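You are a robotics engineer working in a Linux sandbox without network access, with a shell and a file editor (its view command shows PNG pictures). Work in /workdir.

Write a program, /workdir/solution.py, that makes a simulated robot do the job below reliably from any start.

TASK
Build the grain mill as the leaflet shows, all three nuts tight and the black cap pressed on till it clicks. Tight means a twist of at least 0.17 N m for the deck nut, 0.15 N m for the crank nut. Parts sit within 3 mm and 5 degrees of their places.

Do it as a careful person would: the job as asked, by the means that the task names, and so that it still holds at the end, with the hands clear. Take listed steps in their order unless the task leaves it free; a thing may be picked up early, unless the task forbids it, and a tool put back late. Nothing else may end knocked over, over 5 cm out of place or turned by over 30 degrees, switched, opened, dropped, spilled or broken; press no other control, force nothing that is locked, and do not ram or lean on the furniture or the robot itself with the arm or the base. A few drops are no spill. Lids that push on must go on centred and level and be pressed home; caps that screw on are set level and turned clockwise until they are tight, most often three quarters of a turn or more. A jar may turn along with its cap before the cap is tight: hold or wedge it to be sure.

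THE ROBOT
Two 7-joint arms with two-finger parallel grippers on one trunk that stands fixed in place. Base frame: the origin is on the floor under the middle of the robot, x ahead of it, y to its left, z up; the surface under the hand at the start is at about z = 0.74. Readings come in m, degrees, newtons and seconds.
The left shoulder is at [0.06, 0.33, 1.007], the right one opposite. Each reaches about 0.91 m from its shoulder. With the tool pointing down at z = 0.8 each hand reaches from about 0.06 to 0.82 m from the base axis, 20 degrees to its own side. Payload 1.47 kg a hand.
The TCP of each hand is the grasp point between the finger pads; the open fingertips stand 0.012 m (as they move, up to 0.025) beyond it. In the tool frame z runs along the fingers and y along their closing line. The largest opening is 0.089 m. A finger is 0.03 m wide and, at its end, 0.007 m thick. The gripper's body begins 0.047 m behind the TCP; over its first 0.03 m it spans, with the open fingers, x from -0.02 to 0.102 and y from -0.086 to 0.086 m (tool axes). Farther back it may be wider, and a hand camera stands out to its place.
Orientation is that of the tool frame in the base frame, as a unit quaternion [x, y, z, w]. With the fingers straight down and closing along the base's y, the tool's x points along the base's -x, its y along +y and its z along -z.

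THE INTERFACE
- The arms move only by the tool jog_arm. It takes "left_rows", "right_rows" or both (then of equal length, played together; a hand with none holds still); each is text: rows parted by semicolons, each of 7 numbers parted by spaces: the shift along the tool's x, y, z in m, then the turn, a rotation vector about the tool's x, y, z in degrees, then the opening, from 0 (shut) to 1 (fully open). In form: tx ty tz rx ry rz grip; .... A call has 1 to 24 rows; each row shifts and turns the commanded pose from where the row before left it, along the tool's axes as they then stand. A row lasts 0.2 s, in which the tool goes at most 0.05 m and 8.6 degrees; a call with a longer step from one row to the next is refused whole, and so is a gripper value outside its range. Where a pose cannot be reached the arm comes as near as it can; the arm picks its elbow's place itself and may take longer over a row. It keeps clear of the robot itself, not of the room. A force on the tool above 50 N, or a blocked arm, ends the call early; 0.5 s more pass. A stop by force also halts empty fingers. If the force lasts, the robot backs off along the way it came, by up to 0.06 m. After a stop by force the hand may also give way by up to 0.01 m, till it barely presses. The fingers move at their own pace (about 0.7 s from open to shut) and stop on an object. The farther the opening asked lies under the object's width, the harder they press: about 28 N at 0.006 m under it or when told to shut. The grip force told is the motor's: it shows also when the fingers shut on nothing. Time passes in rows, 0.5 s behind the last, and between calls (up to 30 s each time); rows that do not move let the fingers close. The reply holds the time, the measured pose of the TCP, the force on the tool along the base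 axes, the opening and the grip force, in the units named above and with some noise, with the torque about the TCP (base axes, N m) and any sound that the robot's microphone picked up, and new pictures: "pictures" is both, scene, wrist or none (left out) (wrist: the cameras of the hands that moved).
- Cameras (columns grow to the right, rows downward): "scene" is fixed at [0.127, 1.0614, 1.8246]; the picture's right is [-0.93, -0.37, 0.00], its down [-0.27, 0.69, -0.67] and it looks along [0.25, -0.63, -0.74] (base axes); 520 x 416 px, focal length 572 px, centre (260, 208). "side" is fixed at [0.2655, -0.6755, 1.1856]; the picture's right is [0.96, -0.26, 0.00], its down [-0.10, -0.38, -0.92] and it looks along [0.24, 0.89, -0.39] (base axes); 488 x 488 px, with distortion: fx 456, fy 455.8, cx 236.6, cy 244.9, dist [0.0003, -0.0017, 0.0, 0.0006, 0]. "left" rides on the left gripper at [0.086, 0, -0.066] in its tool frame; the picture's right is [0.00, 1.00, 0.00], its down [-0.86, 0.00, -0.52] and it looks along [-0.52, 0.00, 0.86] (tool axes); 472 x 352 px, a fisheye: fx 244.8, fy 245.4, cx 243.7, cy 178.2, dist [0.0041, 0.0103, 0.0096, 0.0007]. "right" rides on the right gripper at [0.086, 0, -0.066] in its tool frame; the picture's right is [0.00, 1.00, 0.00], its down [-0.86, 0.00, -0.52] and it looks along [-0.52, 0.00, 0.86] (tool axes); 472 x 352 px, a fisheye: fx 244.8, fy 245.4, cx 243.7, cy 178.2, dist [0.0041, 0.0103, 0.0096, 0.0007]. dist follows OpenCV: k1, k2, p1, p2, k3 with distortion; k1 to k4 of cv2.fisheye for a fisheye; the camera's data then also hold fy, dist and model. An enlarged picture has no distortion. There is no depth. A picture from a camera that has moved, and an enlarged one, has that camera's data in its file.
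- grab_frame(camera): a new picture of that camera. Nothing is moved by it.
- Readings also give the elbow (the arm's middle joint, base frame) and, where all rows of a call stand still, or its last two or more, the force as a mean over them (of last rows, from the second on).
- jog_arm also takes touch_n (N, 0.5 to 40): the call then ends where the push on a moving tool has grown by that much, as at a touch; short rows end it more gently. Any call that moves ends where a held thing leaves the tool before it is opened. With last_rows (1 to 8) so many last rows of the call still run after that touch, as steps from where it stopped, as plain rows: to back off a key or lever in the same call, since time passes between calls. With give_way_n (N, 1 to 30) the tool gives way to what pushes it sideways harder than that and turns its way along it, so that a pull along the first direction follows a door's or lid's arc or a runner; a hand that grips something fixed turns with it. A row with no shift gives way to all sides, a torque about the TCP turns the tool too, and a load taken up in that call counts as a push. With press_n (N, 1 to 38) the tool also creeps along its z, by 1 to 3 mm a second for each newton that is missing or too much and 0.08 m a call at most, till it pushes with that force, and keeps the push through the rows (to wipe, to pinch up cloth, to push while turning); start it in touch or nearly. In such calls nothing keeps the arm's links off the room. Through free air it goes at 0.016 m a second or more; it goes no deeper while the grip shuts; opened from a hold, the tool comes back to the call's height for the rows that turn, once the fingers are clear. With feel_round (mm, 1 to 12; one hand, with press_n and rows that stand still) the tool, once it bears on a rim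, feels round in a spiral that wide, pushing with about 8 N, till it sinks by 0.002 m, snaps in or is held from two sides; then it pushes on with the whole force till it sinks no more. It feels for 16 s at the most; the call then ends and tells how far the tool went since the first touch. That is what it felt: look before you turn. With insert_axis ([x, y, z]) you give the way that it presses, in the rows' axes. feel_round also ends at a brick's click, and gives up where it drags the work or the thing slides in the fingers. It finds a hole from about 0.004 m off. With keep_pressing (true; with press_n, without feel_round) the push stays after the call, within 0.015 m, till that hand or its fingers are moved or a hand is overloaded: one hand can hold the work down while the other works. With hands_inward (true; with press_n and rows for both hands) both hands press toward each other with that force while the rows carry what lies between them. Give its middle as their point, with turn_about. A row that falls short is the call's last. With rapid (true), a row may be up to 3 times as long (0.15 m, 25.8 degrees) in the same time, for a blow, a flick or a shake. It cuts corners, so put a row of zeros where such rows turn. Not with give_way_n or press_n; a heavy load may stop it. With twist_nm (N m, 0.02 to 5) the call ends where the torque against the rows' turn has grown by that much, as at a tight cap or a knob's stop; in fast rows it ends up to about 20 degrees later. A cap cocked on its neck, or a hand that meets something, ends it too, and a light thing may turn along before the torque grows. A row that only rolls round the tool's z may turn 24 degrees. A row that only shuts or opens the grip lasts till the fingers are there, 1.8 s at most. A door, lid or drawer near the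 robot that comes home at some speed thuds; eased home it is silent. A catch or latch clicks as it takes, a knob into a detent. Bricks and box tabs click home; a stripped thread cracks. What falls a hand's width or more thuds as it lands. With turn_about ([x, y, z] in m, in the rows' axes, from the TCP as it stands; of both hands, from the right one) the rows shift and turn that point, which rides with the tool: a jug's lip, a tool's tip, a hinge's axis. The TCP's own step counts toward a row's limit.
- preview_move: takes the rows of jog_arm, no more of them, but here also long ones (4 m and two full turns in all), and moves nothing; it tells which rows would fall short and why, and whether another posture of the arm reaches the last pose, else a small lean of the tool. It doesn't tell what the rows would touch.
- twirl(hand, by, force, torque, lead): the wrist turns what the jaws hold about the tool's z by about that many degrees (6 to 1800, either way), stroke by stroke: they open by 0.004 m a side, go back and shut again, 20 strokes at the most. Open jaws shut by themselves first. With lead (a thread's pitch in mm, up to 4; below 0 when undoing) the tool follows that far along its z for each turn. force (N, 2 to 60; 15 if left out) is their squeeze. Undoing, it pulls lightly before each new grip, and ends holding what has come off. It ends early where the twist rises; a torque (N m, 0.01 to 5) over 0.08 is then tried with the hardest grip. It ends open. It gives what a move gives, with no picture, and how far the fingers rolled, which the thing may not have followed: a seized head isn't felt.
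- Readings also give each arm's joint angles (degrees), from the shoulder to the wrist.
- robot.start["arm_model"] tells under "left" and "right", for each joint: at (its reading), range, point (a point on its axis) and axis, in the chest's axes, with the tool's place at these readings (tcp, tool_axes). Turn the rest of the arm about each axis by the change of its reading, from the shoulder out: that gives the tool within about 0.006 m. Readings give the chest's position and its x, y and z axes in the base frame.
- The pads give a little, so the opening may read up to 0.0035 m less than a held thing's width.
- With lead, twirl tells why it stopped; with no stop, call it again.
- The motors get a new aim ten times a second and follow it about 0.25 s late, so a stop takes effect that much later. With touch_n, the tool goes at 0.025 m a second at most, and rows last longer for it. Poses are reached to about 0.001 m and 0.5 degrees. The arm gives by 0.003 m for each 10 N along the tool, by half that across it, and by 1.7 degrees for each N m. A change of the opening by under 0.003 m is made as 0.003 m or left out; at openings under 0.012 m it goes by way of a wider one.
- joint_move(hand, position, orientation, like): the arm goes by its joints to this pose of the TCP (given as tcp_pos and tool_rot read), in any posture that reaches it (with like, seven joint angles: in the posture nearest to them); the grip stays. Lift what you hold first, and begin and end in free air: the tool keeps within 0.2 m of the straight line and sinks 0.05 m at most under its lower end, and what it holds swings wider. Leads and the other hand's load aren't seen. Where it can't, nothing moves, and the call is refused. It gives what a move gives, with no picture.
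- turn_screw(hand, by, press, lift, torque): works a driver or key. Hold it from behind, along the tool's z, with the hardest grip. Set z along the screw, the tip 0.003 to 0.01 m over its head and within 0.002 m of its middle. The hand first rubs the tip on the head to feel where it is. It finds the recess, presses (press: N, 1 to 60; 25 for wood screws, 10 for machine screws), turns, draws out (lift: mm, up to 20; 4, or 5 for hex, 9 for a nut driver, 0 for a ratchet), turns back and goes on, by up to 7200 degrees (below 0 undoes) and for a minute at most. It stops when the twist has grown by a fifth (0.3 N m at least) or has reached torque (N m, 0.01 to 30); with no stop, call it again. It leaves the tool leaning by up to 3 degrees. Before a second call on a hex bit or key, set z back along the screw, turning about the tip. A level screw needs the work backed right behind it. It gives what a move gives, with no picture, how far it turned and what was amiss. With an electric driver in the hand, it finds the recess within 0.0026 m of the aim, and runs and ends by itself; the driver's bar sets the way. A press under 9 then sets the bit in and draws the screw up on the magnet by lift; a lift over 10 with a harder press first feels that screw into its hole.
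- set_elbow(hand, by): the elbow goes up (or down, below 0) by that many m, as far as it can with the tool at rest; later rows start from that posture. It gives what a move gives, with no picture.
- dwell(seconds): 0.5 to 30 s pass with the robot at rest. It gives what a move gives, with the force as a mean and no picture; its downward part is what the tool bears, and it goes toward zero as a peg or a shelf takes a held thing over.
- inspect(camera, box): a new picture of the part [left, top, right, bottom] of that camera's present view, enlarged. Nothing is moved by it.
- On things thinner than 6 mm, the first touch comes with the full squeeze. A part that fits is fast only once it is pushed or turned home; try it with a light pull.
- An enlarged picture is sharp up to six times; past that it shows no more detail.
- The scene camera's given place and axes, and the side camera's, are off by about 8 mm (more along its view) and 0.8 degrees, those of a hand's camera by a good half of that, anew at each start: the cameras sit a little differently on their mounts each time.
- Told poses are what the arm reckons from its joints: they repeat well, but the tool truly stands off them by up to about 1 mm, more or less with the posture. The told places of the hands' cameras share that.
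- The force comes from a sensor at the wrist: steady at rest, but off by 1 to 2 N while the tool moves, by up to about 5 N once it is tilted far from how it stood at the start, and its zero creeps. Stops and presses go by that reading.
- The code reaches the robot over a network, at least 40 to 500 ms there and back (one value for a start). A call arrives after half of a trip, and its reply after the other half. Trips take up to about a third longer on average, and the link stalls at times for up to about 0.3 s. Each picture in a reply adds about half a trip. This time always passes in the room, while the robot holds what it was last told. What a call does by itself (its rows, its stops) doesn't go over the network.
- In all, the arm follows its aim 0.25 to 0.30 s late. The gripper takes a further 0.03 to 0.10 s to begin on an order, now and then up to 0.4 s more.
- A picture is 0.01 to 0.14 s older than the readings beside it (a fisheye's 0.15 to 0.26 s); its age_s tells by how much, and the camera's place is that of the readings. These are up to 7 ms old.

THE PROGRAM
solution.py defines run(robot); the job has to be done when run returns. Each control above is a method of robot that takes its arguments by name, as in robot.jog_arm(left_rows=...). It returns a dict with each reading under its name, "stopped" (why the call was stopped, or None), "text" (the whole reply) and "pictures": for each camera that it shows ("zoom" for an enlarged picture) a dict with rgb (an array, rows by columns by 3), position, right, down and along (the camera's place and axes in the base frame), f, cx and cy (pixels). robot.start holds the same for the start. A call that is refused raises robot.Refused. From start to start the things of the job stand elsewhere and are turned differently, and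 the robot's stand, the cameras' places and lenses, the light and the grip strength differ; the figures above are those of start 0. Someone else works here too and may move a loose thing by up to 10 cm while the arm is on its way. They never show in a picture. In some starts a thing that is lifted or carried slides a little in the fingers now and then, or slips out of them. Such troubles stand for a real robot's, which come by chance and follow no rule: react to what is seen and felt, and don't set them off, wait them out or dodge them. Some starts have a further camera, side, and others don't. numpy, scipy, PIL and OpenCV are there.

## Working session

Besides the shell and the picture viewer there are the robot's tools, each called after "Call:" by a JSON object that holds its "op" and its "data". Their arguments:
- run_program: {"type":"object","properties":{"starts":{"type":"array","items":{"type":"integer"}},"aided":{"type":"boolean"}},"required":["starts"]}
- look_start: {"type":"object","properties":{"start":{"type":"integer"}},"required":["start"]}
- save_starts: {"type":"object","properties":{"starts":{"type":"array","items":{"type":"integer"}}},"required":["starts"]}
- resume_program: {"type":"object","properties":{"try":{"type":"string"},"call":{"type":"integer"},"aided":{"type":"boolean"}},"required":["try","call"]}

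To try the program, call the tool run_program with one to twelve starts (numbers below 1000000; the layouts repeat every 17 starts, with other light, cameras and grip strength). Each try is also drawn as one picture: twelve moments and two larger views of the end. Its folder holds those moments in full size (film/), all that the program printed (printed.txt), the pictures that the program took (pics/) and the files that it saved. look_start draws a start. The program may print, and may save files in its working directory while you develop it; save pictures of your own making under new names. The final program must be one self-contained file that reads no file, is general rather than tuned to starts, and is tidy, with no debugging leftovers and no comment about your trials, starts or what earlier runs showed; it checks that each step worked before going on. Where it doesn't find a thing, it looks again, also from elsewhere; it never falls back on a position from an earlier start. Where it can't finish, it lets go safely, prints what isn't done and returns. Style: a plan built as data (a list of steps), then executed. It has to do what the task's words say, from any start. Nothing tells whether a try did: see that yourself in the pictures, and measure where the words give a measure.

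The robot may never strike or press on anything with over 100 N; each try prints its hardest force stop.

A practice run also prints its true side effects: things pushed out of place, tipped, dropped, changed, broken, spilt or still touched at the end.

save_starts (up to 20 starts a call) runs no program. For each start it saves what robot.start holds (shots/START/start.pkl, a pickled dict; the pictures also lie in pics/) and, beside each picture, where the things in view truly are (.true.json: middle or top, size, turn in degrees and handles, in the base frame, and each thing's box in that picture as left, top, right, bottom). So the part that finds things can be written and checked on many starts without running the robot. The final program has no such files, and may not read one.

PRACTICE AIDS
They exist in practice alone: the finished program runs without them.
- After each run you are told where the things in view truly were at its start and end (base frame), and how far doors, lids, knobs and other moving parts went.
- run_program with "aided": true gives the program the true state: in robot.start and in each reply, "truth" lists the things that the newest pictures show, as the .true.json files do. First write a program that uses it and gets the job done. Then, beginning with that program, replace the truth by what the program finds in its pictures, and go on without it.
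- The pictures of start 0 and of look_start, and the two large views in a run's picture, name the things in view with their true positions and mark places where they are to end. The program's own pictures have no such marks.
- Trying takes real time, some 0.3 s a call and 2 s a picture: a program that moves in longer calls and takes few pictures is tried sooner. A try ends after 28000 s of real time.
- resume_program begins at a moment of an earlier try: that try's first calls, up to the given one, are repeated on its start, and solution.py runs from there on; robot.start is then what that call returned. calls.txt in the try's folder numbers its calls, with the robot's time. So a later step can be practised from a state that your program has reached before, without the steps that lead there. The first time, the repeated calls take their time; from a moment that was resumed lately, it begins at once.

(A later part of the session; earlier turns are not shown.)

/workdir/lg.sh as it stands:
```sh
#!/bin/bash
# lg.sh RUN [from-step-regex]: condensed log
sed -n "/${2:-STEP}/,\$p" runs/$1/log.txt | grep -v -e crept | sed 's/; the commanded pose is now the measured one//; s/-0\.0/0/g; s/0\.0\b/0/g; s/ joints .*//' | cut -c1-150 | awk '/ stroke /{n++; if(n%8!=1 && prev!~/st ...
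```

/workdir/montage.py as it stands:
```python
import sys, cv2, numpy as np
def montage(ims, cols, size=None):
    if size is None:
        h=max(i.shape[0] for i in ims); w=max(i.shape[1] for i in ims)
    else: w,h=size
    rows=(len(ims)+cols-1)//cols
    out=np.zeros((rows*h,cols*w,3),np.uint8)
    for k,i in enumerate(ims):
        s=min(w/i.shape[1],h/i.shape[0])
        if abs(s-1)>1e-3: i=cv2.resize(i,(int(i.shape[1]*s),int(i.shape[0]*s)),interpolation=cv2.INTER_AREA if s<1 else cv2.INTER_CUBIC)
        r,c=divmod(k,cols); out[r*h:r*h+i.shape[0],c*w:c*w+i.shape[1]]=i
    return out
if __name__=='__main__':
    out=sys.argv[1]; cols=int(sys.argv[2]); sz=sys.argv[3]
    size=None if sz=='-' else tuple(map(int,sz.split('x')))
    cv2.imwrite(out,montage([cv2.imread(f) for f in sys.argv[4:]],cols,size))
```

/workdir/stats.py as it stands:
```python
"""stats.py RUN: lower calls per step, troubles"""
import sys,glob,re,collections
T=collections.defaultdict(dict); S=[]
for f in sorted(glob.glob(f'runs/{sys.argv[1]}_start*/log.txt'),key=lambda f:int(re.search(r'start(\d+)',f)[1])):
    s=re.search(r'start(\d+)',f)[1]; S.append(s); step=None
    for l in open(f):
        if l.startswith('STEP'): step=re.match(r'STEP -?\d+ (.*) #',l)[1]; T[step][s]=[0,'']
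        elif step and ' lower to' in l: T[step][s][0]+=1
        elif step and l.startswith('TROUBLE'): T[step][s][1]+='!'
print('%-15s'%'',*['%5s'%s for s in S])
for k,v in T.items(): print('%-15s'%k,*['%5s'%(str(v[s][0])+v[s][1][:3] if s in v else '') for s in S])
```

```bash
cd /workdir; python stats.py 056; ./lg.sh 056_start46 "STEP 0" | grep -v settle | head -70
```

```text
                    1    17    23    24    26    28    30    32    36    37    42    46
find the parts      0     0     0     0     0     0     0     0     0     0     0     0
move the parts      0     0     0     0     0     0     0     0     0     0     0     0
back panel          1     1     1     1     1     1     1     1     1     6     1  0!!!
left panel          3     1     1     1     1     1     1     1     1     1     4      
right panel         1     1     1     1     1     1     1     1     2     1     1      
drawer              1     1     1     1     1     1     1     1     1     1     1      
bridge              1     1     1     1     1     1     1     1     1     1     1      
spindle             1     1     1     1     1     1     1    2!     1     1     1      
gap ring            1     1     1     1     1     1     1     1     1     1     1      
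cone burr           1     1     1    1!     1     1     1     1     1     1     1      
deck                1     1     1     1     1     1     1     1     1     1     1      
ring burr           1     1     1     1     1     1     1     1  0!!!     1     1      
front deck nut      1     1     2     1     1     1     1     1           3     1      
back deck nut       1     1     1     1     1     1     1     1           3     1      
hopper             1!     1     1     1     1    1!     1     1           1     1      
sleeve             2!     2     2     2     2     2     2     2           2     2      
crank               2     1     1     1     1     1     1     1           1     1      
crank nut           1    10     1     1     1     1     1     1           1     1      
crank grip          1     1     1     1     1     1     1     1           1     1      
cap                1!     1     1     1     1     1     1     1           1     1      
point the crank     0     0     0     0     0     0     0     0           0     0      
point the hoppe     0     0     0     0     0     0     0     0           0     0      
STEP 0 back panel #59 cpu 27
  #62 look l plain panel sup 0.64 len 501 d [-0.8 1.1 0.3 0.2 -0.1 -0.3]
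  choose left w 7.80 lean 10 bearing 74 slide 0 at <692.0 352.8 746.0|74.5 0.2>
  #65 look l plain panel sup 0.69 len 345 d [0.2 -0.2 0.2 0 0.2 0.1]
  #69 jaws 0 -> 8.0 F [-0.5 0 -0.1]
  #73 look l plain panel* sup 0.66 len 348 d [-0.1 0.6 0.8 0 -0.2 0]
   #75 jog_arm stopped in row 2 (left hand): the held thing left the tool
TROUBLE fit the back panel: the plain panel slipped out of the fingers
DROP plain panel #75 at <669.4 50.3 903.2|-81.5 0> origin <692.2 352.5 746.2|74.5 0.1> w 0.00
  #76 jaws 15.0 -> 14.7 F [-0.2 -0.1 -0.2]
SEARCH plain panel
FOUND <424.5 276.1 731.6|-165.1 106.9>
MAKEROOM plain panel
RELAY deck <408.9 222.1 738.8|92.8 1.7>
  #121 look l deck sup 0.70 len 973 d [1.0 0.7 1.0 -0.8 -1.4 0]
  choose left w 39 lean 0 bearing 3 slide 0 at <409.9 222.9 739.8|92.7 0.1>
  #124 look l deck sup 0.69 len 889 d [0.1 -0.1 0.3 0 0 0]
  #127 jaws 29.0 -> 35.5 F [-0.8 -0.2 0.5]
  #130 look l deck* sup 0.71 len 777 d [0.1 1.1 0.1 0 0 0.1]
SETDOWN deck <365.0 -50 740|45.0 0>
  #133 look l deck* sup 0.71 len 781 d [-0.1 0.1 -0.2 0.1 0 0]
  #138 jaws 42.5 -> 41.9 F [-0.4 -0.4 -0.1]
MAKEROOM plain panel
TROUBLE fit the back panel: no hand can get at the plain panel
SEARCH plain panel
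FOUND <533.3 316.0 746.6|-0.4 8.5>
  #180 look l plain panel sup 0.29 len 340 d [11.4 6.7 5.4 0.9 -5.4 1.0]
TROUBLE fit the back panel: the plain panel is no longer where it was
SEARCH plain panel
FOUND <540.7 381.6 740.3|0.3 0.6>
  #222 look l plain panel sup 0.36 len 501 d [2.8 8.9 -15.6 0.7 -0.8 0.4]
  choose left w 7.80 lean 0 bearing 1 slide 0 at <543.5 390.5 724.7|0.7 1.5>
  #225 look l plain panel sup 0.45 len 501 d [-1.8 0.6 -16.8 -0.8 1.7 -0.5]
  #228 jaws 0 -> 0 F [-0.5 -0.5 0.1]
TROUBLE fit the back panel: the fingers missed the plain panel
  #229 jaws 8.0 -> 8.0 F [-0.4 -0.5 0.3]
  #233 look l plain panel sup 0.49 len 501 d [-2.9 0.1 3.6 -0.6 1.7 -0.2]
  choose left w 7.80 lean 0 bearing 0 slide 0 at <538.8 391.2 711.6|0 2.6>
  #236 look l plain panel sup 0.47 len 501 d [-6.0 -1.1 -9.3 -0.9 -1.4 0.2]
  #240 jaws 0 -> 0 F [-0.5 -0.7 0.5]
TROUBLE fit the back panel: the fingers missed the plain panel
  #241 jaws 8.0 -> 8.0 F [0.1 -1.0 1.5]
  #245 look l plain panel sup 0.23 len 418 d [-0.4 1.3 9.4 -1.6 -0.8 0.1]
TROUBLE fit the back panel: the plain panel is no longer where it was
SEARCH plain panel
FOUND <579.4 353.5 740.1|90.1 0.4>
  #286 look l plain panel sup 0.29 len 345 d [6.4 0 -3.5 0.1 -1.1 0.2]
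TROUBLE fit the back panel: the plain panel is no longer where it was
Traceback (most recent call last):
  File "solution.py", line 2476, in run
    assert carry_out(bench, task), 'gave up'
           ~~~~~~~~~^^^^^^^^^^^^^
AssertionError: gave up

TROUBLE FAILED AssertionError('gave up')
DONE True #288
```

View /workdir/runs/056_start46/film.png

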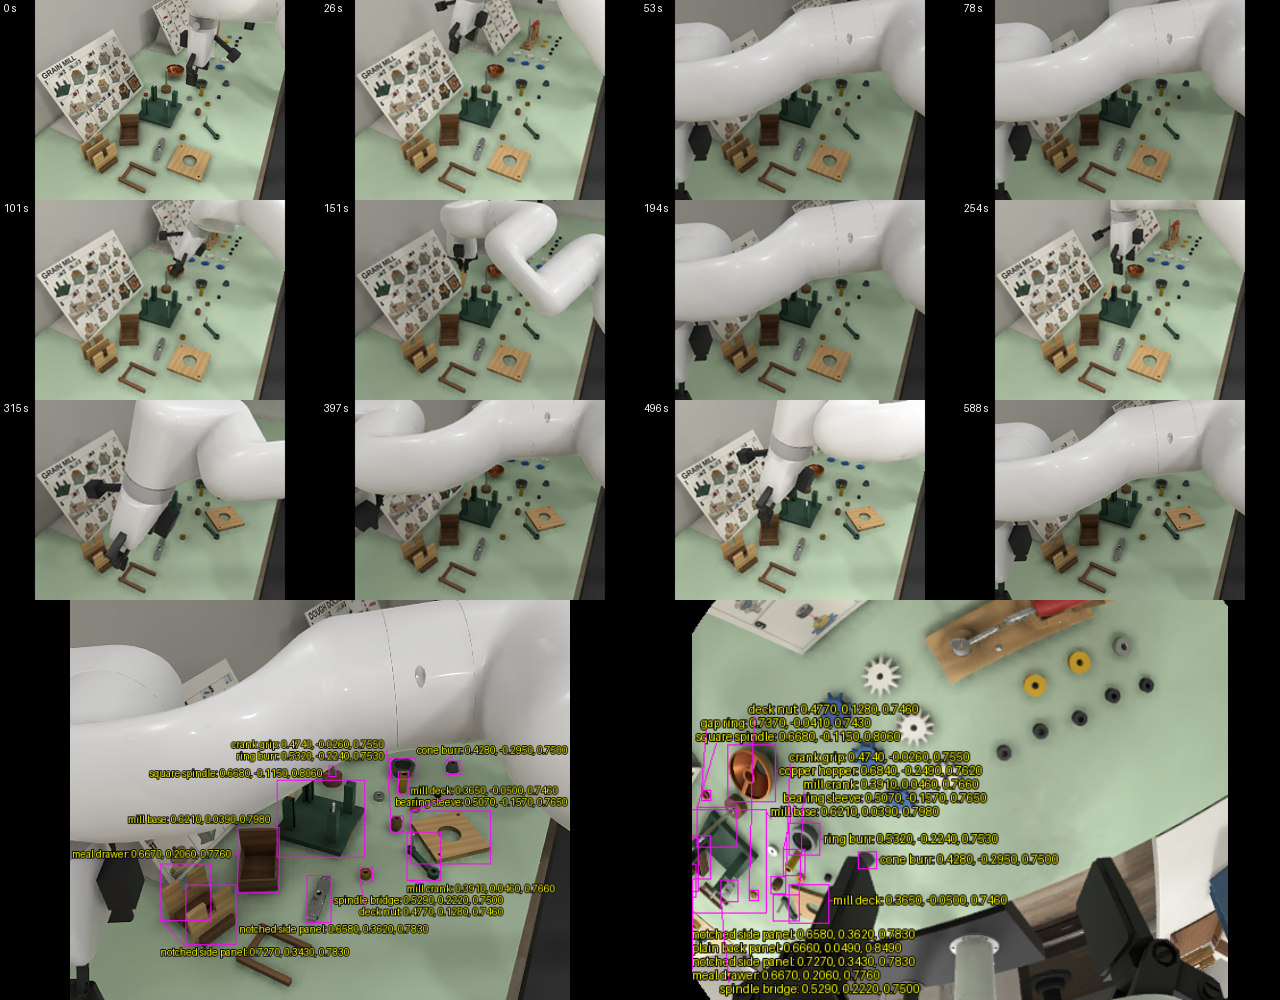

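```bash
cd /workdir && ls runs/056_start46 | head -40; ls runs/056_start46/pics | sed -n '18,40p'; ./lg.sh 056_start36 "STEP 9" | grep -v settle | head -70
```

```text
calls.txt
film
film.png
log.txt
looks.pkl
o0062_plain_panel.jpg
o0065_plain_panel.jpg
o0073_plain_panel.jpg
o0079_overview.jpg
o0083_overview.jpg
o0087_overview.jpg
o0091_overview.jpg
o0095_overview.jpg
o0100_overview.jpg
o0104_overview.jpg
o0108_overview.jpg
o0112_overview.jpg
o0117_overview.jpg
o0121_deck.jpg
o0124_deck.jpg
o0130_deck.jpg
o0133_deck.jpg
o0142_overview.jpg
o0147_overview.jpg
o0152_overview.jpg
o0156_overview.jpg
o0160_overview.jpg
o0164_overview.jpg
o0168_overview.jpg
o0172_overview.jpg
o0176_overview.jpg
o0180_plain_panel.jpg
o0183_overview.jpg
o0188_overview.jpg
o0193_overview.jpg
o0197_overview.jpg
o0202_overview.jpg
o0206_overview.jpg
o0210_overview.jpg
o0214_overview.jpg
026_zoom.png
031_zoom.json
031_zoom.png
036_zoom.json
036_zoom.png
041_zoom.json
041_zoom.png
045_zoom.json
045_zoom.png
049_zoom.json
049_zoom.png
053_zoom.json
053_zoom.png
057_zoom.json
057_zoom.png
064_zoom.json
064_zoom.png
068_zoom.json
068_zoom.png
072_zoom.json
072_zoom.png
076_zoom.json
076_zoom.png
STEP 9 ring burr #350 cpu 59
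  #355 look r ring burr sup 0.68 len 820 d [0.5 0.1 -0.2 0 0 -0.4]
  choose right w 58 lean 0 bearing 15 slide 7 at <476.7 -166.8 740.1|0.1 0.1>
  #358 look r ring burr sup 0.67 len 825 d [0.2 0.4 0 0 0 -0.1]
  #361 jaws 48.0 -> 58.0 F [0.2 -0.3 0.1]
  #364 look r ring burr* sup 0.70 len 819 d [-0.2 0.4 -0.2 0 -0.2 0]
   #365 jog_arm stopped in row 4 (right hand): the held thing left the tool
TROUBLE fit the ring burr: the ring burr slipped out of the fingers
DROP ring burr #365 at <476.2 -166.2 863.2|0 0.1> origin <476.8 -166.5 740.1|0 0.1> w 48.10
  #366 jaws 65.0 -> 64.8 F [0.1 0.3 0]
  #369 look r ring burr sup 0.04 len 788 d [-1.8 7.2 0.1 0 0 0.2]
TROUBLE fit the ring burr: the ring burr is no longer where it was
SEARCH ring burr
FOUND <568.5 -166.7 740.1|0.1 0>
  #382 look r ring burr sup 0.17 len 829 d [-2.3 3.5 0.2 0 0 0.1]
TROUBLE fit the ring burr: the ring burr is no longer where it was
SEARCH ring burr
FOUND <567.2 -170.7 767.8|0 180>
RELAY ring burr <567.2 -170.7 767.8|0 180>
  #405 look r ring burr sup 0.19 len 724 d [2.3 6.8 0.6 0 0 0.8]
TROUBLE fit the ring burr: the ring burr is no longer where it was
SEARCH ring burr
FOUND <584.8 -169.8 761.8|171.4 73.0>
MAKEROOM ring burr
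RELAY deck nut <540.2 -183.1 740|0 0>
  #453 look l deck nut sup 0.13 len 153 d [7.6 -2.6 0 0 0 0.1]
TROUBLE fit the ring burr: the deck nut is no longer where it was
MAKEROOM ring burr
RELAY crank <536.5 -295.0 740.3|72.5 0>
  #460 look r crank sup 0.68 len 561 d [-0.7 0.3 -0.8 0 0 -0.1]
  choose right w 11.70 lean 0 bearing 72 slide 0 at <535.8 -294.8 739.5|72.4 0>
  #463 look r crank sup 0.65 len 554 d [-0.3 0 -0.3 0 0 0]
  #467 jaws 1.7 -> 12.0 F [0 -0.1 0.4]
  #470 look r crank* sup 0.63 len 421 d [-0.9 0.5 0.4 -0.1 -0.3 -0.1]
SETDOWN crank <465.0 0 740|45.0 0>
  #473 look r crank* sup 0.63 len 420 d [0 0 0 0.1 0.1 0]
  #478 jaws 19.0 -> 19.2 F [-0.4 0.3 0]
MAKEROOM ring burr
TROUBLE fit the ring burr: no hand can get at the ring burr
SEARCH ring burr
FOUND <264.9 154.2 762.4|-117.6 73.0>
RELAY ring burr <264.9 154.2 762.4|-117.6 73.0>
  #527 look l ring burr sup 0.07 len 818 d [-4.7 1.8 -0.2 0 0 -0.2]
TROUBLE fit the ring burr: the ring burr is no longer where it was
Traceback (most recent call last):
  File "solution.py", line 2476, in run
    assert carry_out(bench, task), 'gave up'
           ~~~~~~~~~^^^^^^^^^^^^^
AssertionError: gave up

TROUBLE FAILED AssertionError('gave up')
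DONE True #529
```

```bash
cd /workdir && cat src/d_find.py; cat pick.py
```

```text
# ----------------------------------------------------------------------------
# Finding things on the table
# ----------------------------------------------------------------------------

TABLE = 740.0

# Brightness, redness and blueness as log ratios to the table's: means, then spreads.
PAINTS = {
    'table': ((-0.1, 0.0, 0.0), (0.3, 0.02, 0.022)),
    'light wood': ((-0.45, 0.31, -0.19), (0.35, 0.04, 0.04)),
    'dark wood': ((-1.05, 0.35, -0.09), (0.35, 0.06, 0.07)),
    'green': ((-0.75, -0.13, 0.04), (0.25, 0.045, 0.04)),
    'steel': ((-0.1, 0.1, 0.14), (0.4, 0.035, 0.04)),
    'iron': ((-0.7, 0.05, 0.13), (0.3, 0.04, 0.06)),
    'black': ((-1.3, 0.06, 0.14), (0.3, 0.06, 0.07)),
    'brass': ((-0.35, 0.26, -0.58), (0.5, 0.1, 0.14)),
    'copper': ((-1.1, 0.8, -0.47), (0.4, 0.16, 0.16)),
    'red': ((-0.9, 0.8, 0.05), (0.3, 0.2, 0.06)),
}

# Each thing's paint, and the least turn about its axis that leaves its look the same (0: round).
LOOKS = {
    'base': ('green', 360),
    'full rack': ('light wood', 180), 'rack with two': ('light wood', 180), 'rack with one': ('light wood', 360),
    'plain panel': ('light wood', 180), 'notched panel': ('light wood', 180), 'drawer': ('dark wood', 360),
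    'bridge': ('steel', 180), 'stand': ('dark wood', 0), 'spindle': ('steel', 90), 'gap ring': ('red', 0),
    'cone burr': ('iron', 90), 'deck': ('light wood', 180), 'ring burr': ('iron', 0), 'deck nut': ('brass', 0),
    'hopper': ('copper', 180), 'sleeve': ('brass', 0), 'crank': ('green', 360), 'crank nut': ('steel', 0),
    'crank grip': ('dark wood', 0), 'cap': ('black', 0),
}

HOLDERS = {'plain panel': 'rack', 'notched panel': 'rack', 'spindle': 'stand'}
STOCK = {kind: 2 if kind == 'deck nut' else 1 for kind in LOOKS
         if kind not in ('base', 'rack with two', 'rack with one', *HOLDERS)}
MADE_OF = {name: [('rack', (0, 0, 0))] + [('notched panel' if y else 'plain panel', (0, y, 6)) for y in slots]
           for name, slots in RACK_LOADS.items()}
MADE_OF['stand'] = [('stand', (0, 0, 0)), ('spindle', (0, 0, 5))]

# Spreads of shift and turn for a thing that stands flat on the table, one that lies on something, and one in a holder.
STANDING, PROPPED = (8, 8, 0.5, 0.1, 0.1, 6), (8, 8, 8, 6, 6, 5)
LARGE = 45      # from this radius on, one picture tells whether a thing lies flat
IN_HOLDER = {'rack': (8, 8, 0.6, 3, 0.2, 3), 'stand': (4, 4, 0.5, 2, 2, 8)}


def paint_masks(view):
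    """For each paint, which pixels may show it."""
    logs = np.log(cv2.GaussianBlur(view.rgb.astype(np.float32), (0, 0), 0.9) + 8)
    tints = np.stack([logs[..., 1], logs[..., 0] - logs[..., 1], logs[..., 2] - logs[..., 1]], -1)
    some = tints[::4, ::4].reshape(-1, 3)
    green = some[(some[:, 1] < -0.03) & (some[:, 2] < 0.05) & (some[:, 0] > np.percentile(some[:, 0], 30))]
    tints -= np.median(green if len(green) else some, 0)
    off = {name: norm((tints - np.float32(mean)) / np.float32(spread)) for name, (mean, spread) in PAINTS.items()}
    return {name: (far < 3.2) & (far <= off['table']) for name, far in off.items()}


def blobs(mask, least, most):
    """The pixels of each patch of the mask whose area lies between these."""
    mask = cv2.morphologyEx(mask.astype(np.uint8), cv2.MORPH_OPEN, np.ones((2, 2), np.uint8))
    count, labels, stats, _ = cv2.connectedComponentsWithStats(cv2.morphologyEx(mask, cv2.MORPH_CLOSE, np.ones((3, 3))))
    return [np.argwhere(labels == i)[:, ::-1] for i in range(1, count) if least <= stats[i, cv2.CC_STAT_AREA] <= most]


def square_headings(view, blob):
    """The two headings, short of a quarter turn, along or across which most of a patch's edges run."""
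    near = np.zeros(view.size[::-1], np.uint8)
    near[blob[:, 1], blob[:, 0]] = 1
    rows, columns = np.nonzero(cv2.dilate(near, np.ones((5, 5))))
    gx, gy = (slope[rows, columns] for slope in view.slopes)
    xx, xy, yy = np.sum(gx * gx, 1), np.sum(gx * gy, 1), np.sum(gy * gy, 1)
    across = 0.5 * np.arctan2(2 * xy, xx - yy)
    pixels = np.stack([columns, rows], 1)
    run = view.on_level(pixels + np.stack([-np.sin(across), np.cos(across)], 1), TABLE) - view.on_level(pixels, TABLE)
    votes = np.bincount(np.round(np.degrees(np.arctan2(run[:, 1], run[:, 0]))).astype(int) % 90, np.sqrt(xx + yy), 90)
    votes = sum(np.roll(votes, step) * (3 - abs(step)) for step in range(-2, 3))
    first = int(np.argmax(votes))
    return first, int(np.argmax(votes * (np.abs(wrap(np.arange(90) - first, 90)) > 8)))


def match(shape, pose, view, bodies=()):
    """How well the shape's edges lie on the picture's (0 to 1)."""
    return best_shift(shape, pose, view, np.zeros((1, 3)), 1, bodies)[1]


def patch_of(view, pixels):
    """The convex patch round these pixels, as a mask."""
    hull = cv2.convexHull(np.round(pixels).astype(np.int32))
    return cv2.fillConvexPoly(np.zeros(view.size[::-1], np.uint8), hull, 1)


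def bare_share(patch, masks):
    """How much of a band round the patch is bare table."""
    band = cv2.dilate(patch, np.ones((11, 11))) > cv2.dilate(patch, np.ones((5, 5)))
    return masks['table'][band].mean() if band.any() else 0.0


@dataclass
class Sighting:
    kind: str
    pose: np.ndarray
    spread: tuple
    score: float


def resting(shape, tipped=0.0, side=0.0):
    """The pose in which the shape rests on the level z = 0 with its middle over the origin, after it has been turned
    about its axis by the side and then tipped."""
    pose = spin(y=tipped) @ spin(z=side) @ frame(-shape.middle)
    return raised(pose, -apply(pose, shape.crease_points)[:, 2].min())


def sightings(kind, view, masks, tipped=0.0, side=0.0, dropped=False):
    """Each place where the view seems to show this kind of thing on the table, tipped in this way. The deck, and
    anything large that was dropped, may be propped up by something under it."""
    shape, (paint, period) = SHAPES[kind], LOOKS[kind]
    rest = resting(shape, tipped, side)
    scale = view.scale(view.on_level(view.centre, TABLE))
    extent = np.ptp(apply(rest, shape.sparse), axis=0) / scale
    footprint = extent[0] * extent[1]
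    slack = 1 + int(shape.radius / scale > 30) + int(shape.radius / scale > 70)
    spreads = [PROPPED] if kind == 'deck' else [STANDING, PROPPED] if dropped and shape.radius > LARGE else [STANDING]

    def rated(pose, spread):
        pose = fit_edges(shape, pose, view, belief(spread), widths=(slack + 1,) * 2 * slack + (1.5, 1, 1)).pose
        outline = view.project(apply(pose, shape.sparse))
        patch = patch_of(view, outline)
        painted = masks[paint][patch > 0].mean() if patch.any() else 0.0
        score = match(shape, pose, view) * math.sqrt(painted * view.shows(outline).mean()) * bare_share(patch, masks)
        return Sighting(kind, pose, spread, score * (1 if spread is spreads[0] else 0.9))

    quarters, more_turns = (range(0, 360, 90), list(range(0, 360, 12))) if tipped % 180 else (range(0, period, 90), [])
    found, shifts = [], grid(5 + 0.4 * shape.radius, slack * scale)
    for blob in blobs(masks[paint], 0.15 * footprint, 2.5 * footprint + extent[0] * extent[2]):
        x, y, _ = view.on_level(blob.mean(0), TABLE + apply(rest, shape.middle)[2])
        if not view.shows(blob.mean(0), 0.4 * shape.radius / scale) or bare_share(patch_of(view, blob), masks) < 0.15:
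            continue
        turns = [first + quarter for first in square_headings(view, blob) for quarter in quarters] + more_turns
        tries = [best_shift(shape, frame((x, y, TABLE), (0, 0, turn)) @ rest, view, shifts, slack)
                 for turn in turns or [0]]
        tries.sort(key=lambda entry: -entry[1])
        found += [rated(pose, spread) for pose, score in tries[:4] if score > 0.35 for spread in spreads]
    return found


def masks_without(view, bodies):
    """The paint masks as if these bodies were bare table."""
    known = np.zeros(view.size[::-1], bool)
    for shape, pose in bodies:
        known |= cv2.dilate(patch_of(view, view.project(apply(pose, shape.sparse))), np.ones((3, 3))) > 0
    return {paint: mask | known if paint == 'table' else mask & ~known for paint, mask in paint_masks(view).items()}


def best_together(seen, wanted, worth):
    """Settles look-alikes: one sighting a spot, of the kinds wanted, with the most worth in all.

    The sightings have to be sorted, the best first."""
    spots = {}
    for sighting in seen:
        middle = apply(sighting.pose, SHAPES[sighting.kind].middle)[:2]
        spot = next((spot for spot in spots if norm(middle - spot) < 12), tuple(middle))
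        spots.setdefault(spot, {}).setdefault(sighting.kind, sighting)
    table = [[spot.get(kind) for spot in spots.values()] for kind, count in wanted.items() for _ in range(count)]
    gains = [[worth(entry) ** 2 if entry else 0 for entry in row] for row in table]
    pairs = zip(*linear_sum_assignment(gains, maximize=True))
    return [table[row][column] for row, column in pairs if table[row][column]]


def above_table(shape, pose):
    """The pose, raised if the shape would reach into the table."""
    return raised(pose, max(TABLE - apply(pose, shape.sparse)[:, 2].min(), 0))


def overlap(one, other):
    """Whether two things, given as (shape, pose), cannot both be there."""
    def depth(body, intruder):
        points = apply(inverse(body[1]) @ intruder[1], intruder[0].sparse)
        return -min(solid.distance(points).min() for solid in body[0].solids)

    gap = norm((apply(one[1], one[0].middle) - apply(other[1], other[0].middle))[:2])
    return gap < 10 or max(depth(one, other), depth(other, one)) > 2.5


def leaflets(view, masks):
    """A slab, as (shape, pose), for each leaflet in view. They lean back from a foot that faces the robot."""
    scale = view.scale(view.on_level(view.centre, TABLE))
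    within_reach = view.on_level(np.indices(view.size).T, TABLE)[..., 0] < 920
    slabs = []
    for blob in blobs(masks['steel'] & within_reach, 4000 / scale ** 2, np.inf):
        x, y, _ = view.on_level(blob, TABLE).T
        foot = np.percentile(x, 0.5)
        sides = np.percentile(y[x < foot + 25], (0.5, 99.5)) + (-10, 10)
        slabs.append((Shape([Box((0, 60), sides, (0, 290))], pitch=12), frame((foot, 0, TABLE), (0, 25, 0))))
    return slabs
"""pick.py cols size run:call ... -> v/m.png"""
import sys, glob, cv2
from montage import montage
ims=[]
for a in sys.argv[3:]:
    r,n=a.split(':'); im=cv2.imread(glob.glob(f'runs/{r}/o{int(n):04d}*')[0]); cv2.putText(im,r[9:],(3,34),0,.6,(0,0,255),1); ims.append(im)
cv2.imwrite('v/m.png', montage(ims,int(sys.argv[1]),(int(sys.argv[2]),)*2))
```

```bash
cd /workdir && python pick.py 3 472 056_start46:73 056_start46:79 056_start46:83 056_start36:382 056_start36:405 056_start36:453
```

```text
(no output)
```

View /workdir/v/m.png

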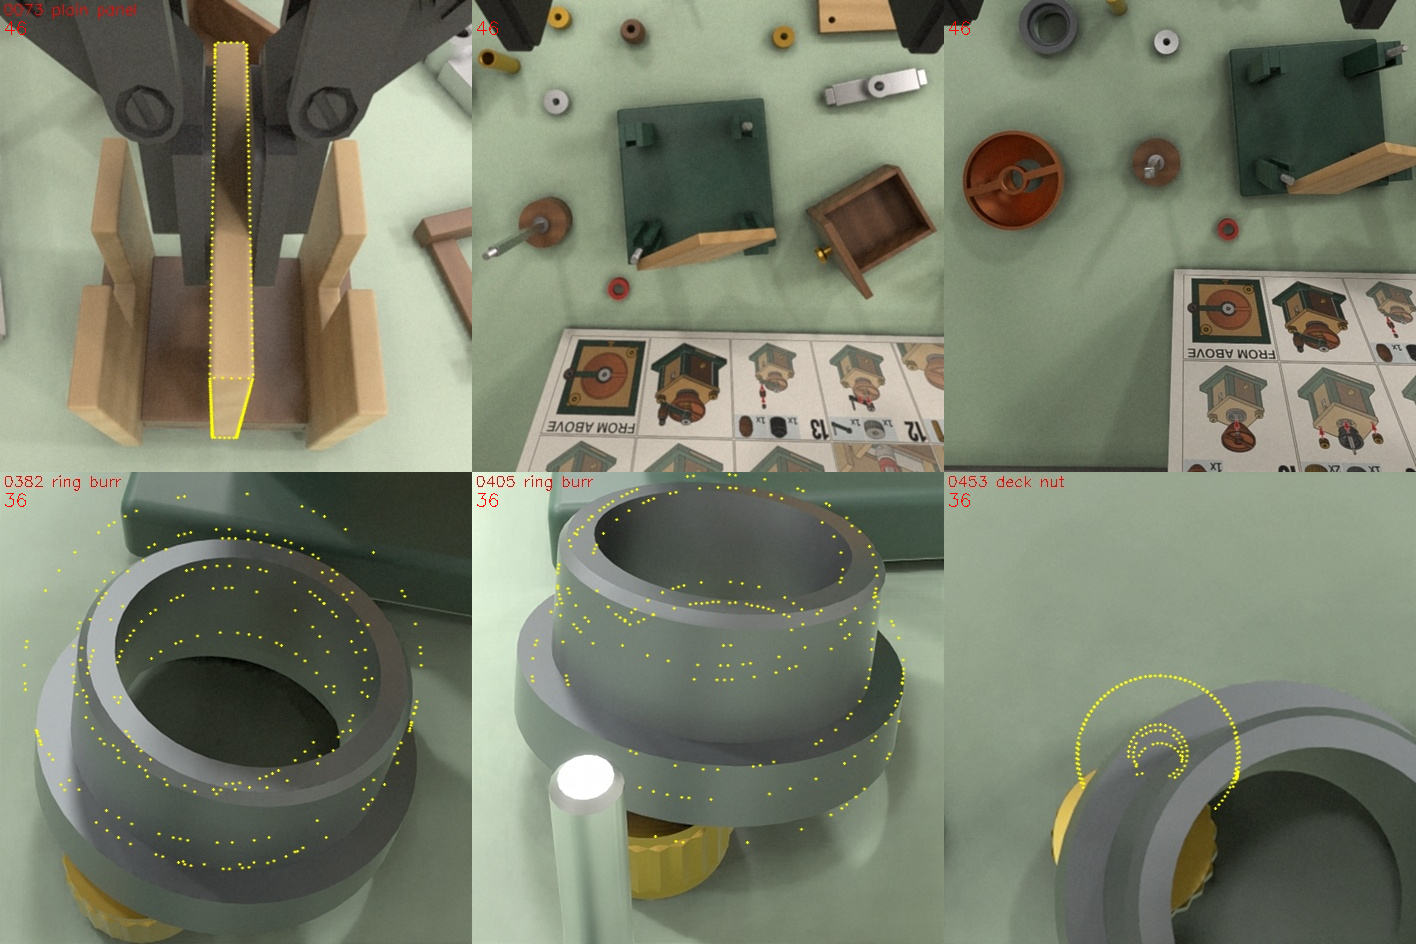

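```bash
cd /workdir && cat src/c_vision.py; grep -h -E "^DROP" runs/04[128]_*/log.txt runs/05[36]_*/log.txt | wc -l; grep -E "^DROP" runs/04[128]_*/log.txt runs/05[36]_*/log.txt | sed 's/runs.//; s/.log.txt:DROP//; s/ w .*//'
```

```text
# ----------------------------------------------------------------------------
# Pictures, and fitting a shape's edges to them
# ----------------------------------------------------------------------------

SWELL = 0.15    # how much fatter or thinner a thing may look all round
RAY_STEPS = np.concatenate([np.arange(0.6, 6, 0.9), np.arange(6, 40, 2.0), np.arange(40, 150, 3.5)])


def told_pose(picture):
    pose = frame(1000 * np.asarray(picture['position']))
    pose[:3, :3] = Rotation.from_matrix(np.stack([picture[axis] for axis in ('right', 'down', 'along')], 1)).as_matrix()
    return pose


class View:
    """An enlarged picture of a hand camera."""

    def __init__(self, picture, tool, mount, opening):
        self.tool, self.pose, self.opening = tool, tool @ mount, opening
        self.focal = float(picture['f'])
        self.centre = np.array([picture['cx'], picture['cy']], float) - 0.5
        self.rgb = picture['rgb']
        self.size = np.array(self.rgb.shape[1::-1])
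        tones = cv2.GaussianBlur(np.sqrt(self.rgb.astype(np.float32) + 6), (0, 0), 1.0)
        self.slopes = [cv2.Sobel(tones, cv2.CV_32F, *order, scale=1 / 8) for order in ((1, 0), (0, 1))]
        self.noise = max(float(np.percentile(norm(self.slopes[0][::3, ::3]), 35)), 0.006)
        self._edge_maps = {}

    def pixels(self, in_camera):
        return in_camera[..., :2] / np.maximum(in_camera[..., 2:], 1.0) * self.focal + self.centre

    def project(self, points):
        return self.pixels(apply(inverse(self.pose), points))

    def shows(self, pixels, border=2):
        return np.all((pixels > border) & (pixels < self.size - 1 - border), -1)

    def on_level(self, pixels, z):
        """Where the rays through these pixels meet the level z."""
        flat = (np.asarray(pixels, float) - self.centre) / self.focal
        rays = np.concatenate([flat, np.ones(flat.shape[:-1] + (1,))], -1) @ self.pose[:3, :3].T
        return self.pose[:3, 3] + rays * ((z - self.pose[2, 3]) / np.minimum(rays[..., 2:], -1e-3))

    def strength(self, pixels, normals):
        """How sharply the picture changes along the normals, in units of its noise; pixels are n x m x 2."""
        x, y = np.ascontiguousarray(np.moveaxis(pixels, -1, 0), np.float32)
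        gx, gy = (cv2.remap(slope, x, y, cv2.INTER_LINEAR) for slope in self.slopes)
        nx, ny = normals[:, 0, None, None], normals[:, 1, None, None]
        return np.maximum(norm(gx * nx + gy * ny) - 0.5 * norm(gx * ny - gy * nx), 0) / self.noise

    def edge_maps(self, slack):
        """For eight directions of the normal, how clear an edge lies within so many pixels (0 to 1)."""
        if not self._edge_maps:
            angle = np.pi * np.arange(8) / 8
            gx, gy = self.slopes
            maps = []
            for nx, ny in zip(np.cos(angle).astype(np.float32), np.sin(angle).astype(np.float32)):
                power = np.maximum(norm(gx * nx + gy * ny) - 0.5 * norm(gx * ny - gy * nx), 0) / self.noise
                power = np.maximum(power - cv2.blur(power, (9, 9)) * 0.7 - 1, 0)
                maps.append(power / (power + 4))
            self._edge_maps[0] = np.array(maps)
        if slack not in self._edge_maps:
            disc = cv2.getStructuringElement(cv2.MORPH_ELLIPSE, (2 * slack + 1,) * 2)
            self._edge_maps[slack] = np.array([cv2.GaussianBlur(cv2.dilate(m, disc), (0, 0), 0.3 + slack / 2)
                                               for m in self._edge_maps[0]])
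        return self._edge_maps[slack]

    def scale(self, point):
        """Millimetres a pixel at that point."""
        return float(apply(inverse(self.pose), point)[2]) / self.focal

    def edges_across(self, pixels, normals, reach):
        """Offsets and weights of the picture's edges along each normal."""
        offsets = np.arange(-math.ceil(reach) - 2, math.ceil(reach) + 3, dtype=float)
        power = self.strength(pixels[:, None] + offsets[None, :, None] * normals[:, None], normals)
        before, here, after = power[:, :-2], power[:, 1:-1], power[:, 2:]
        peak = (here >= before) & (here > after) & (here > 2.5)
        where = offsets[1:-1] + np.where(peak, 0.5 * (after - before) / np.maximum(2 * here - before - after, 1e-6), 0)
        rival = cv2.dilate(here, np.ones((1, 9), np.uint8))
        return where, peak * here ** 2 / (here ** 2 + 0.5 * rival ** 2 + 40) * 1.5


def hidden(points, eye, bodies):
    """Which points cannot be seen from the eye for the bodies, given as (shape, pose)."""
    rays = unit(eye - points)
    out = np.zeros(len(points), bool)
    for shape, pose in bodies:
        local = inverse(pose)
        start, along = apply(local, points), rays @ local[:3, :3].T
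        with np.errstate(divide='ignore', invalid='ignore'):
            sides = np.stack([(shape.low - start) / along, (shape.high - start) / along])
        enter, leave = np.maximum(np.nanmax(sides.min(0), 1), 0), np.nanmin(sides.max(0), 1)
        test = np.flatnonzero((leave > enter + 0.3) & (enter < norm(eye - points) - 25) & ~out)
        if len(test):
            steps = enter[test, None] + RAY_STEPS[RAY_STEPS < (leave - enter)[test].max() + 1]
            probes = start[test, None] + steps[..., None] * along[test, None]
            out[test] = np.any(shape.distance(probes, 0.01) < -0.05, 1)
    return out


def visible_edges(shape, pose, view, bodies=(), most=1400):
    """Edge points and tangents (in the shape's frame) that the view can see, and the length that each stands for."""
    eye = view.pose[:3, 3]
    points, tangents = shape.edges(apply(inverse(pose), eye))
    keep = np.flatnonzero(view.shows(view.project(apply(pose, points))))
    length = shape.pitch * max(len(keep) / most, 1)
    keep = np.random.default_rng(0).permutation(keep)[:most]
    bodies = [(shape, pose), (finger_shape(round(view.opening)), view.tool), *bodies]
    keep = keep[~hidden(apply(pose, points[keep]), eye, bodies)]
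    return points[keep], tangents[keep], length


def edge_pixels(view, pose, points, tangents):
    """Pixels and unit normals of a shape's edge points."""
    pixels = view.project(apply(pose, points))
    along = unit(view.project(apply(pose, points + 0.2 * tangents)) - pixels)
    return pixels, np.stack([-along[:, 1], along[:, 0]], 1)


def directions_of(normals):
    """Which of eight directions each normal has, and weights that keep the commonest ones from outvoting the rest."""
    direction = np.round(np.arctan2(normals[:, 1], normals[:, 0]) / np.pi * 8).astype(int) % 8
    alike = np.mean((normals @ normals.T) ** 2 > 0.75, 1)
    return direction, 1 / np.maximum(alike, 0.15)


def nudged(pose, change):
    """The pose shifted by change[:3] and turned about its own origin by change[3:], both in base axes."""
    out = frame(turn=change[3:]) @ pose
    out[:3, 3] = pose[:3, 3] + change[:3]
    return out


def change_between(pose, other):
    return np.concatenate([other[:3, 3] - pose[:3, 3], rotation_vector(other @ inverse(pose))])


def belief(spread, axes=np.eye(4), pivot=(0, 0, 0)):
    """The information matrix of a pose known to these spreads of shift and turn, along these axes.

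    The pivot is the point, from the pose's origin, that the spreads of shift hold for."""
    lever = np.eye(6)
    lever[:3, 3:] = np.radians(np.cross(np.eye(3), pivot)).T
    to_axes = np.kron(np.eye(2), axes[:3, :3].T) @ lever
    return to_axes.T @ np.diag(1 / np.square(spread)) @ to_axes


def grid(radius, step, axes=np.eye(4)[:3, :2]):
    """Shifts that cover a disc in the plane of two axes."""
    line = np.arange(-math.floor(radius / step), math.floor(radius / step) + 1) * step
    flat = np.stack(np.meshgrid(line, line), -1).reshape(-1, 2)
    return flat[norm(flat) <= radius] @ axes.T


def best_shift(shape, pose, view, shifts, slack, bodies=()):
    """The shifted pose whose edges lie best on the picture's, and how well (0 to 1)."""
    points, tangents, _ = visible_edges(shape, pose, view, bodies, most=400)
    if len(points) < 12:
        return pose, 0.0
    _, normals = edge_pixels(view, pose, points, tangents)
    direction, votes = directions_of(normals)
    pixels = np.clip(np.round(view.project(apply(pose, points) + shifts[:, None])).astype(int), 0, view.size - 1)
    scores = np.average(view.edge_maps(slack)[direction, pixels[..., 1], pixels[..., 0]], 1, votes)
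    return moved(pose, shifts[np.argmax(scores)]), float(scores.max())


@dataclass
class Fit:
    pose: np.ndarray
    information: np.ndarray
    support: float
    length: float


def fit_edges(shape, pose, view, prior, bodies=(), widths=(4, 3, 2, 1.5, 1, 1), anchor=None):
    """Moves the shape till its edges lie on the picture's. The prior draws it toward the anchor pose.

    Light and blur make a thing look a little fatter or thinner all round; that is kept from telling on its pose."""
    anchor = pose if anchor is None else anchor
    information, support, seen_from = np.zeros((6, 6)), np.zeros(1), None
    for width in widths:
        if seen_from is None or norm(apply(pose, shape.corners) - seen_from).max() > 1.0:
            seen_from = apply(pose, shape.corners)
            points, tangents, length = visible_edges(shape, pose, view, bodies)
            outward = shape.outward(points)
        if len(points) < 12:
            return Fit(pose, information, 0.0, 0.0)
        pixels, normals = edge_pixels(view, pose, points, tangents)
        offsets, weights = view.edges_across(pixels, normals, 3 * width + 1)
        scale = view.scale(apply(pose, shape.middle))
        weights = weights * np.exp(-0.5 * (offsets / math.hypot(width, 0.08 / scale)) ** 2)
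        mass = weights.sum(1)
        misses, support = (weights * offsets).sum(1) / np.maximum(mass, 1e-9), mass / (mass + 0.3)
        placed = apply(pose, points)
        depth = apply(inverse(view.pose), placed)[:, 2:]
        lens = np.column_stack([normals * view.focal, -np.sum(normals * (pixels - view.centre), 1)])
        push = lens / depth @ view.pose[:3, :3].T
        slopes = np.hstack([push, np.radians(np.cross(placed - pose[:3, 3], push))])
        trust = support * length / 8 / (0.4 ** 2 + (0.1 / scale) ** 2)
        swell = np.sum(push * (outward @ pose[:3, :3].T), 1)
        weighted = slopes.T * trust
        weighted -= np.outer(weighted @ swell, swell * trust) / (swell ** 2 @ trust + 1 / SWELL ** 2)
        information = weighted @ slopes
        pull = weighted @ misses + prior @ change_between(pose, anchor)
        pose = nudged(pose, np.linalg.solve(information + prior, pull))
    return Fit(pose, information, float(np.average(support, weights=directions_of(normals)[1])), len(points) * length)


def find_near(shape, guesses, view, prior, bodies, reach, axes, heights):
    """The best fit near one of the guessed poses: within reach along two axes, and at one of these heights.

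    Where the picture leaves the choice open, the first guess and the first height win."""
    scale = view.scale(apply(guesses[0], shape.middle))
    slack = int(np.clip(round(0.6 / scale), 1, 5))
    shifts = grid(reach, slack * scale, axes)

    def best_at(height):
        poses = [raised(guess, height) for guess in guesses]
        tries = [(pose, *best_shift(shape, pose, view, shifts, slack, bodies)) for pose in poses]
        return max(tries, key=lambda entry: entry[2] + 0.015 * (entry is tries[0]))

    anchors, starts, scores = zip(*map(best_at, heights))
    peaks = [i for i, score in enumerate(scores) if score == max(scores[max(i - 2, 0):i + 3])]
    peaks.sort(key=lambda i: -scores[i])
    widths = (1.5 * slack + 1,) * 3 + (slack + 0.5, 2, 1.5, 1, 1)
    fits = {i: fit_edges(shape, starts[i], view, prior, bodies, widths, anchors[i]) for i in {0, *peaks[:2]}}
    return fits[max(fits, key=lambda i: fits[i].support + 0.02 * (i == 0))]


def solve_mount(views, fits, pose):
    """The error in the camera's mount and a thing's pose, from fits of that thing in views from several sides."""
    priors = np.concatenate([[4.0] * 3, [0.5] * 3, [30, 30, 0.5, 0.1, 0.1, 10]])
    arm_scatter = np.diag(np.square([0.35] * 3 + [0.06] * 3))
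    unknowns = np.zeros(12)

    def misses(values):
        error, placed = frame(values[:3], values[3:6]), nudged(pose, values[6:])
        return [change_between(fit.pose, view.pose @ inverse(view.pose @ error) @ placed)
                for view, fit in zip(views, fits)]

    weights = [np.linalg.inv(np.linalg.inv(fit.information + 1e-6 * np.eye(6)) + arm_scatter) for fit in fits]
    for _ in range(3):
        here = np.array(misses(unknowns))
        slopes = np.stack([(misses(unknowns + 0.01 * axis) - here) / 0.01 for axis in np.eye(12)], -1)
        matrix = np.diag(priors ** -2.0) + sum(s.T @ w @ s for s, w in zip(slopes, weights))
        pull = unknowns / priors ** 2 + sum(s.T @ w @ m for s, w, m in zip(slopes, weights, here))
        unknowns -= np.linalg.solve(matrix, pull)
    return frame(unknowns[:3], unknowns[3:6]), nudged(pose, unknowns[6:])
22
041_start10 crank nut #714 at <610.1 -246.2 770.8|-0.2 0.2> origin <609.6 -245.8 740.4|-0.1 0.0>
041_start11 crank nut #812 at <743.3 -49.6 951.8|19.8 0.4> origin <832.6 -186.5 740.0|4.8 0.0>
041_start7 deck nut #483 at <711.4 175.9 769.1|0.0 0.0> origin <711.5 176.0 740.3|0.0 0.0>
042_start16 notched panel #107 at <653.5 303.0 777.4|84.9 0.1> origin <653.1 302.9 747.1|84.9 0.1>
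042_start16 deck #321 at <434.0 350.2 781.8|87.9 0.4> origin <433.8 350.2 752.0|88.1 0.4>
042_start5 cone burr #286 at <396.8 -40.8 770.7|110.9 0.1> origin <396.5 -40.7 740.1|110.9 0.1>
042_start5 crank #609 at <616.4 -201.6 982.4|-152.5 0.3> origin <616.8 -285.5 740.1|-176.8 0.1>
042_start7 plain panel #305 at <640.6 145.4 888.8|154.1 1.2> origin <740.1 369.1 747.2|116.9 0.4>
042_start8 cone burr #327 at <395.9 -230.1 855.2|79.0 0.6> origin <395.6 -230.0 739.9|79.3 0.1>
042_start8 deck nut #436 at <597.1 118.7 903.3|-8.6 0.2> origin <701.0 204.5 739.9|-0.8 0.0>
048_start1 plain panel #75 at <625.3 107.5 902.0|155.9 0.4> origin <673.1 363.7 746.3|99.8 0.1>
048_start11 hopper #530 at <529.0 -117.1 953.4|160.1 0.2> origin <528.1 -119.6 740.2|159.9 0.1>
048_start21 bridge #188 at <516.1 180.8 844.2|124.2 0.1> origin <515.5 180.8 739.7|124.4 0.1>
048_start27 deck #366 at <431.7 190.2 769.2|178.2 0.6> origin <432.4 190.7 739.5|178.0 0.1>
048_start27 deck nut #516 at <538.6 124.8 868.9|0.2 0.2> origin <538.0 126.3 739.8|0.4 0.0>
053_start1 spindle #229 at <737.4 -138.0 851.7|16.5 0.8> origin <737.2 -137.3 745.1|16.8 0.2>
056_start1 hopper #562 at <748.3 -254.3 771.2|-0.3 0.1> origin <748.0 -254.6 740.0|-0.3 0.1>
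056_start1 sleeve #608 at <547.3 158.2 874.9|2.2 0.3> origin <547.9 158.4 740.2|2.2 0.1>
056_start1 cap #805 at <484.3 -118.1 992.6|-31.0 0.3> origin <428.1 -182.5 740.0|-0.7 0.0>
056_start28 hopper #545 at <551.3 -65.2 943.4|164.9 0.2> origin <528.0 -120.2 740.0|159.9 0.1>
056_start36 ring burr #365 at <476.2 -166.2 863.2|0.0 0.1> origin <476.8 -166.5 740.1|0.0 0.1>
056_start46 plain panel #75 at <669.4 50.3 903.2|-81.5 0.0> origin <692.2 352.5 746.2|74.5 0.1>
```

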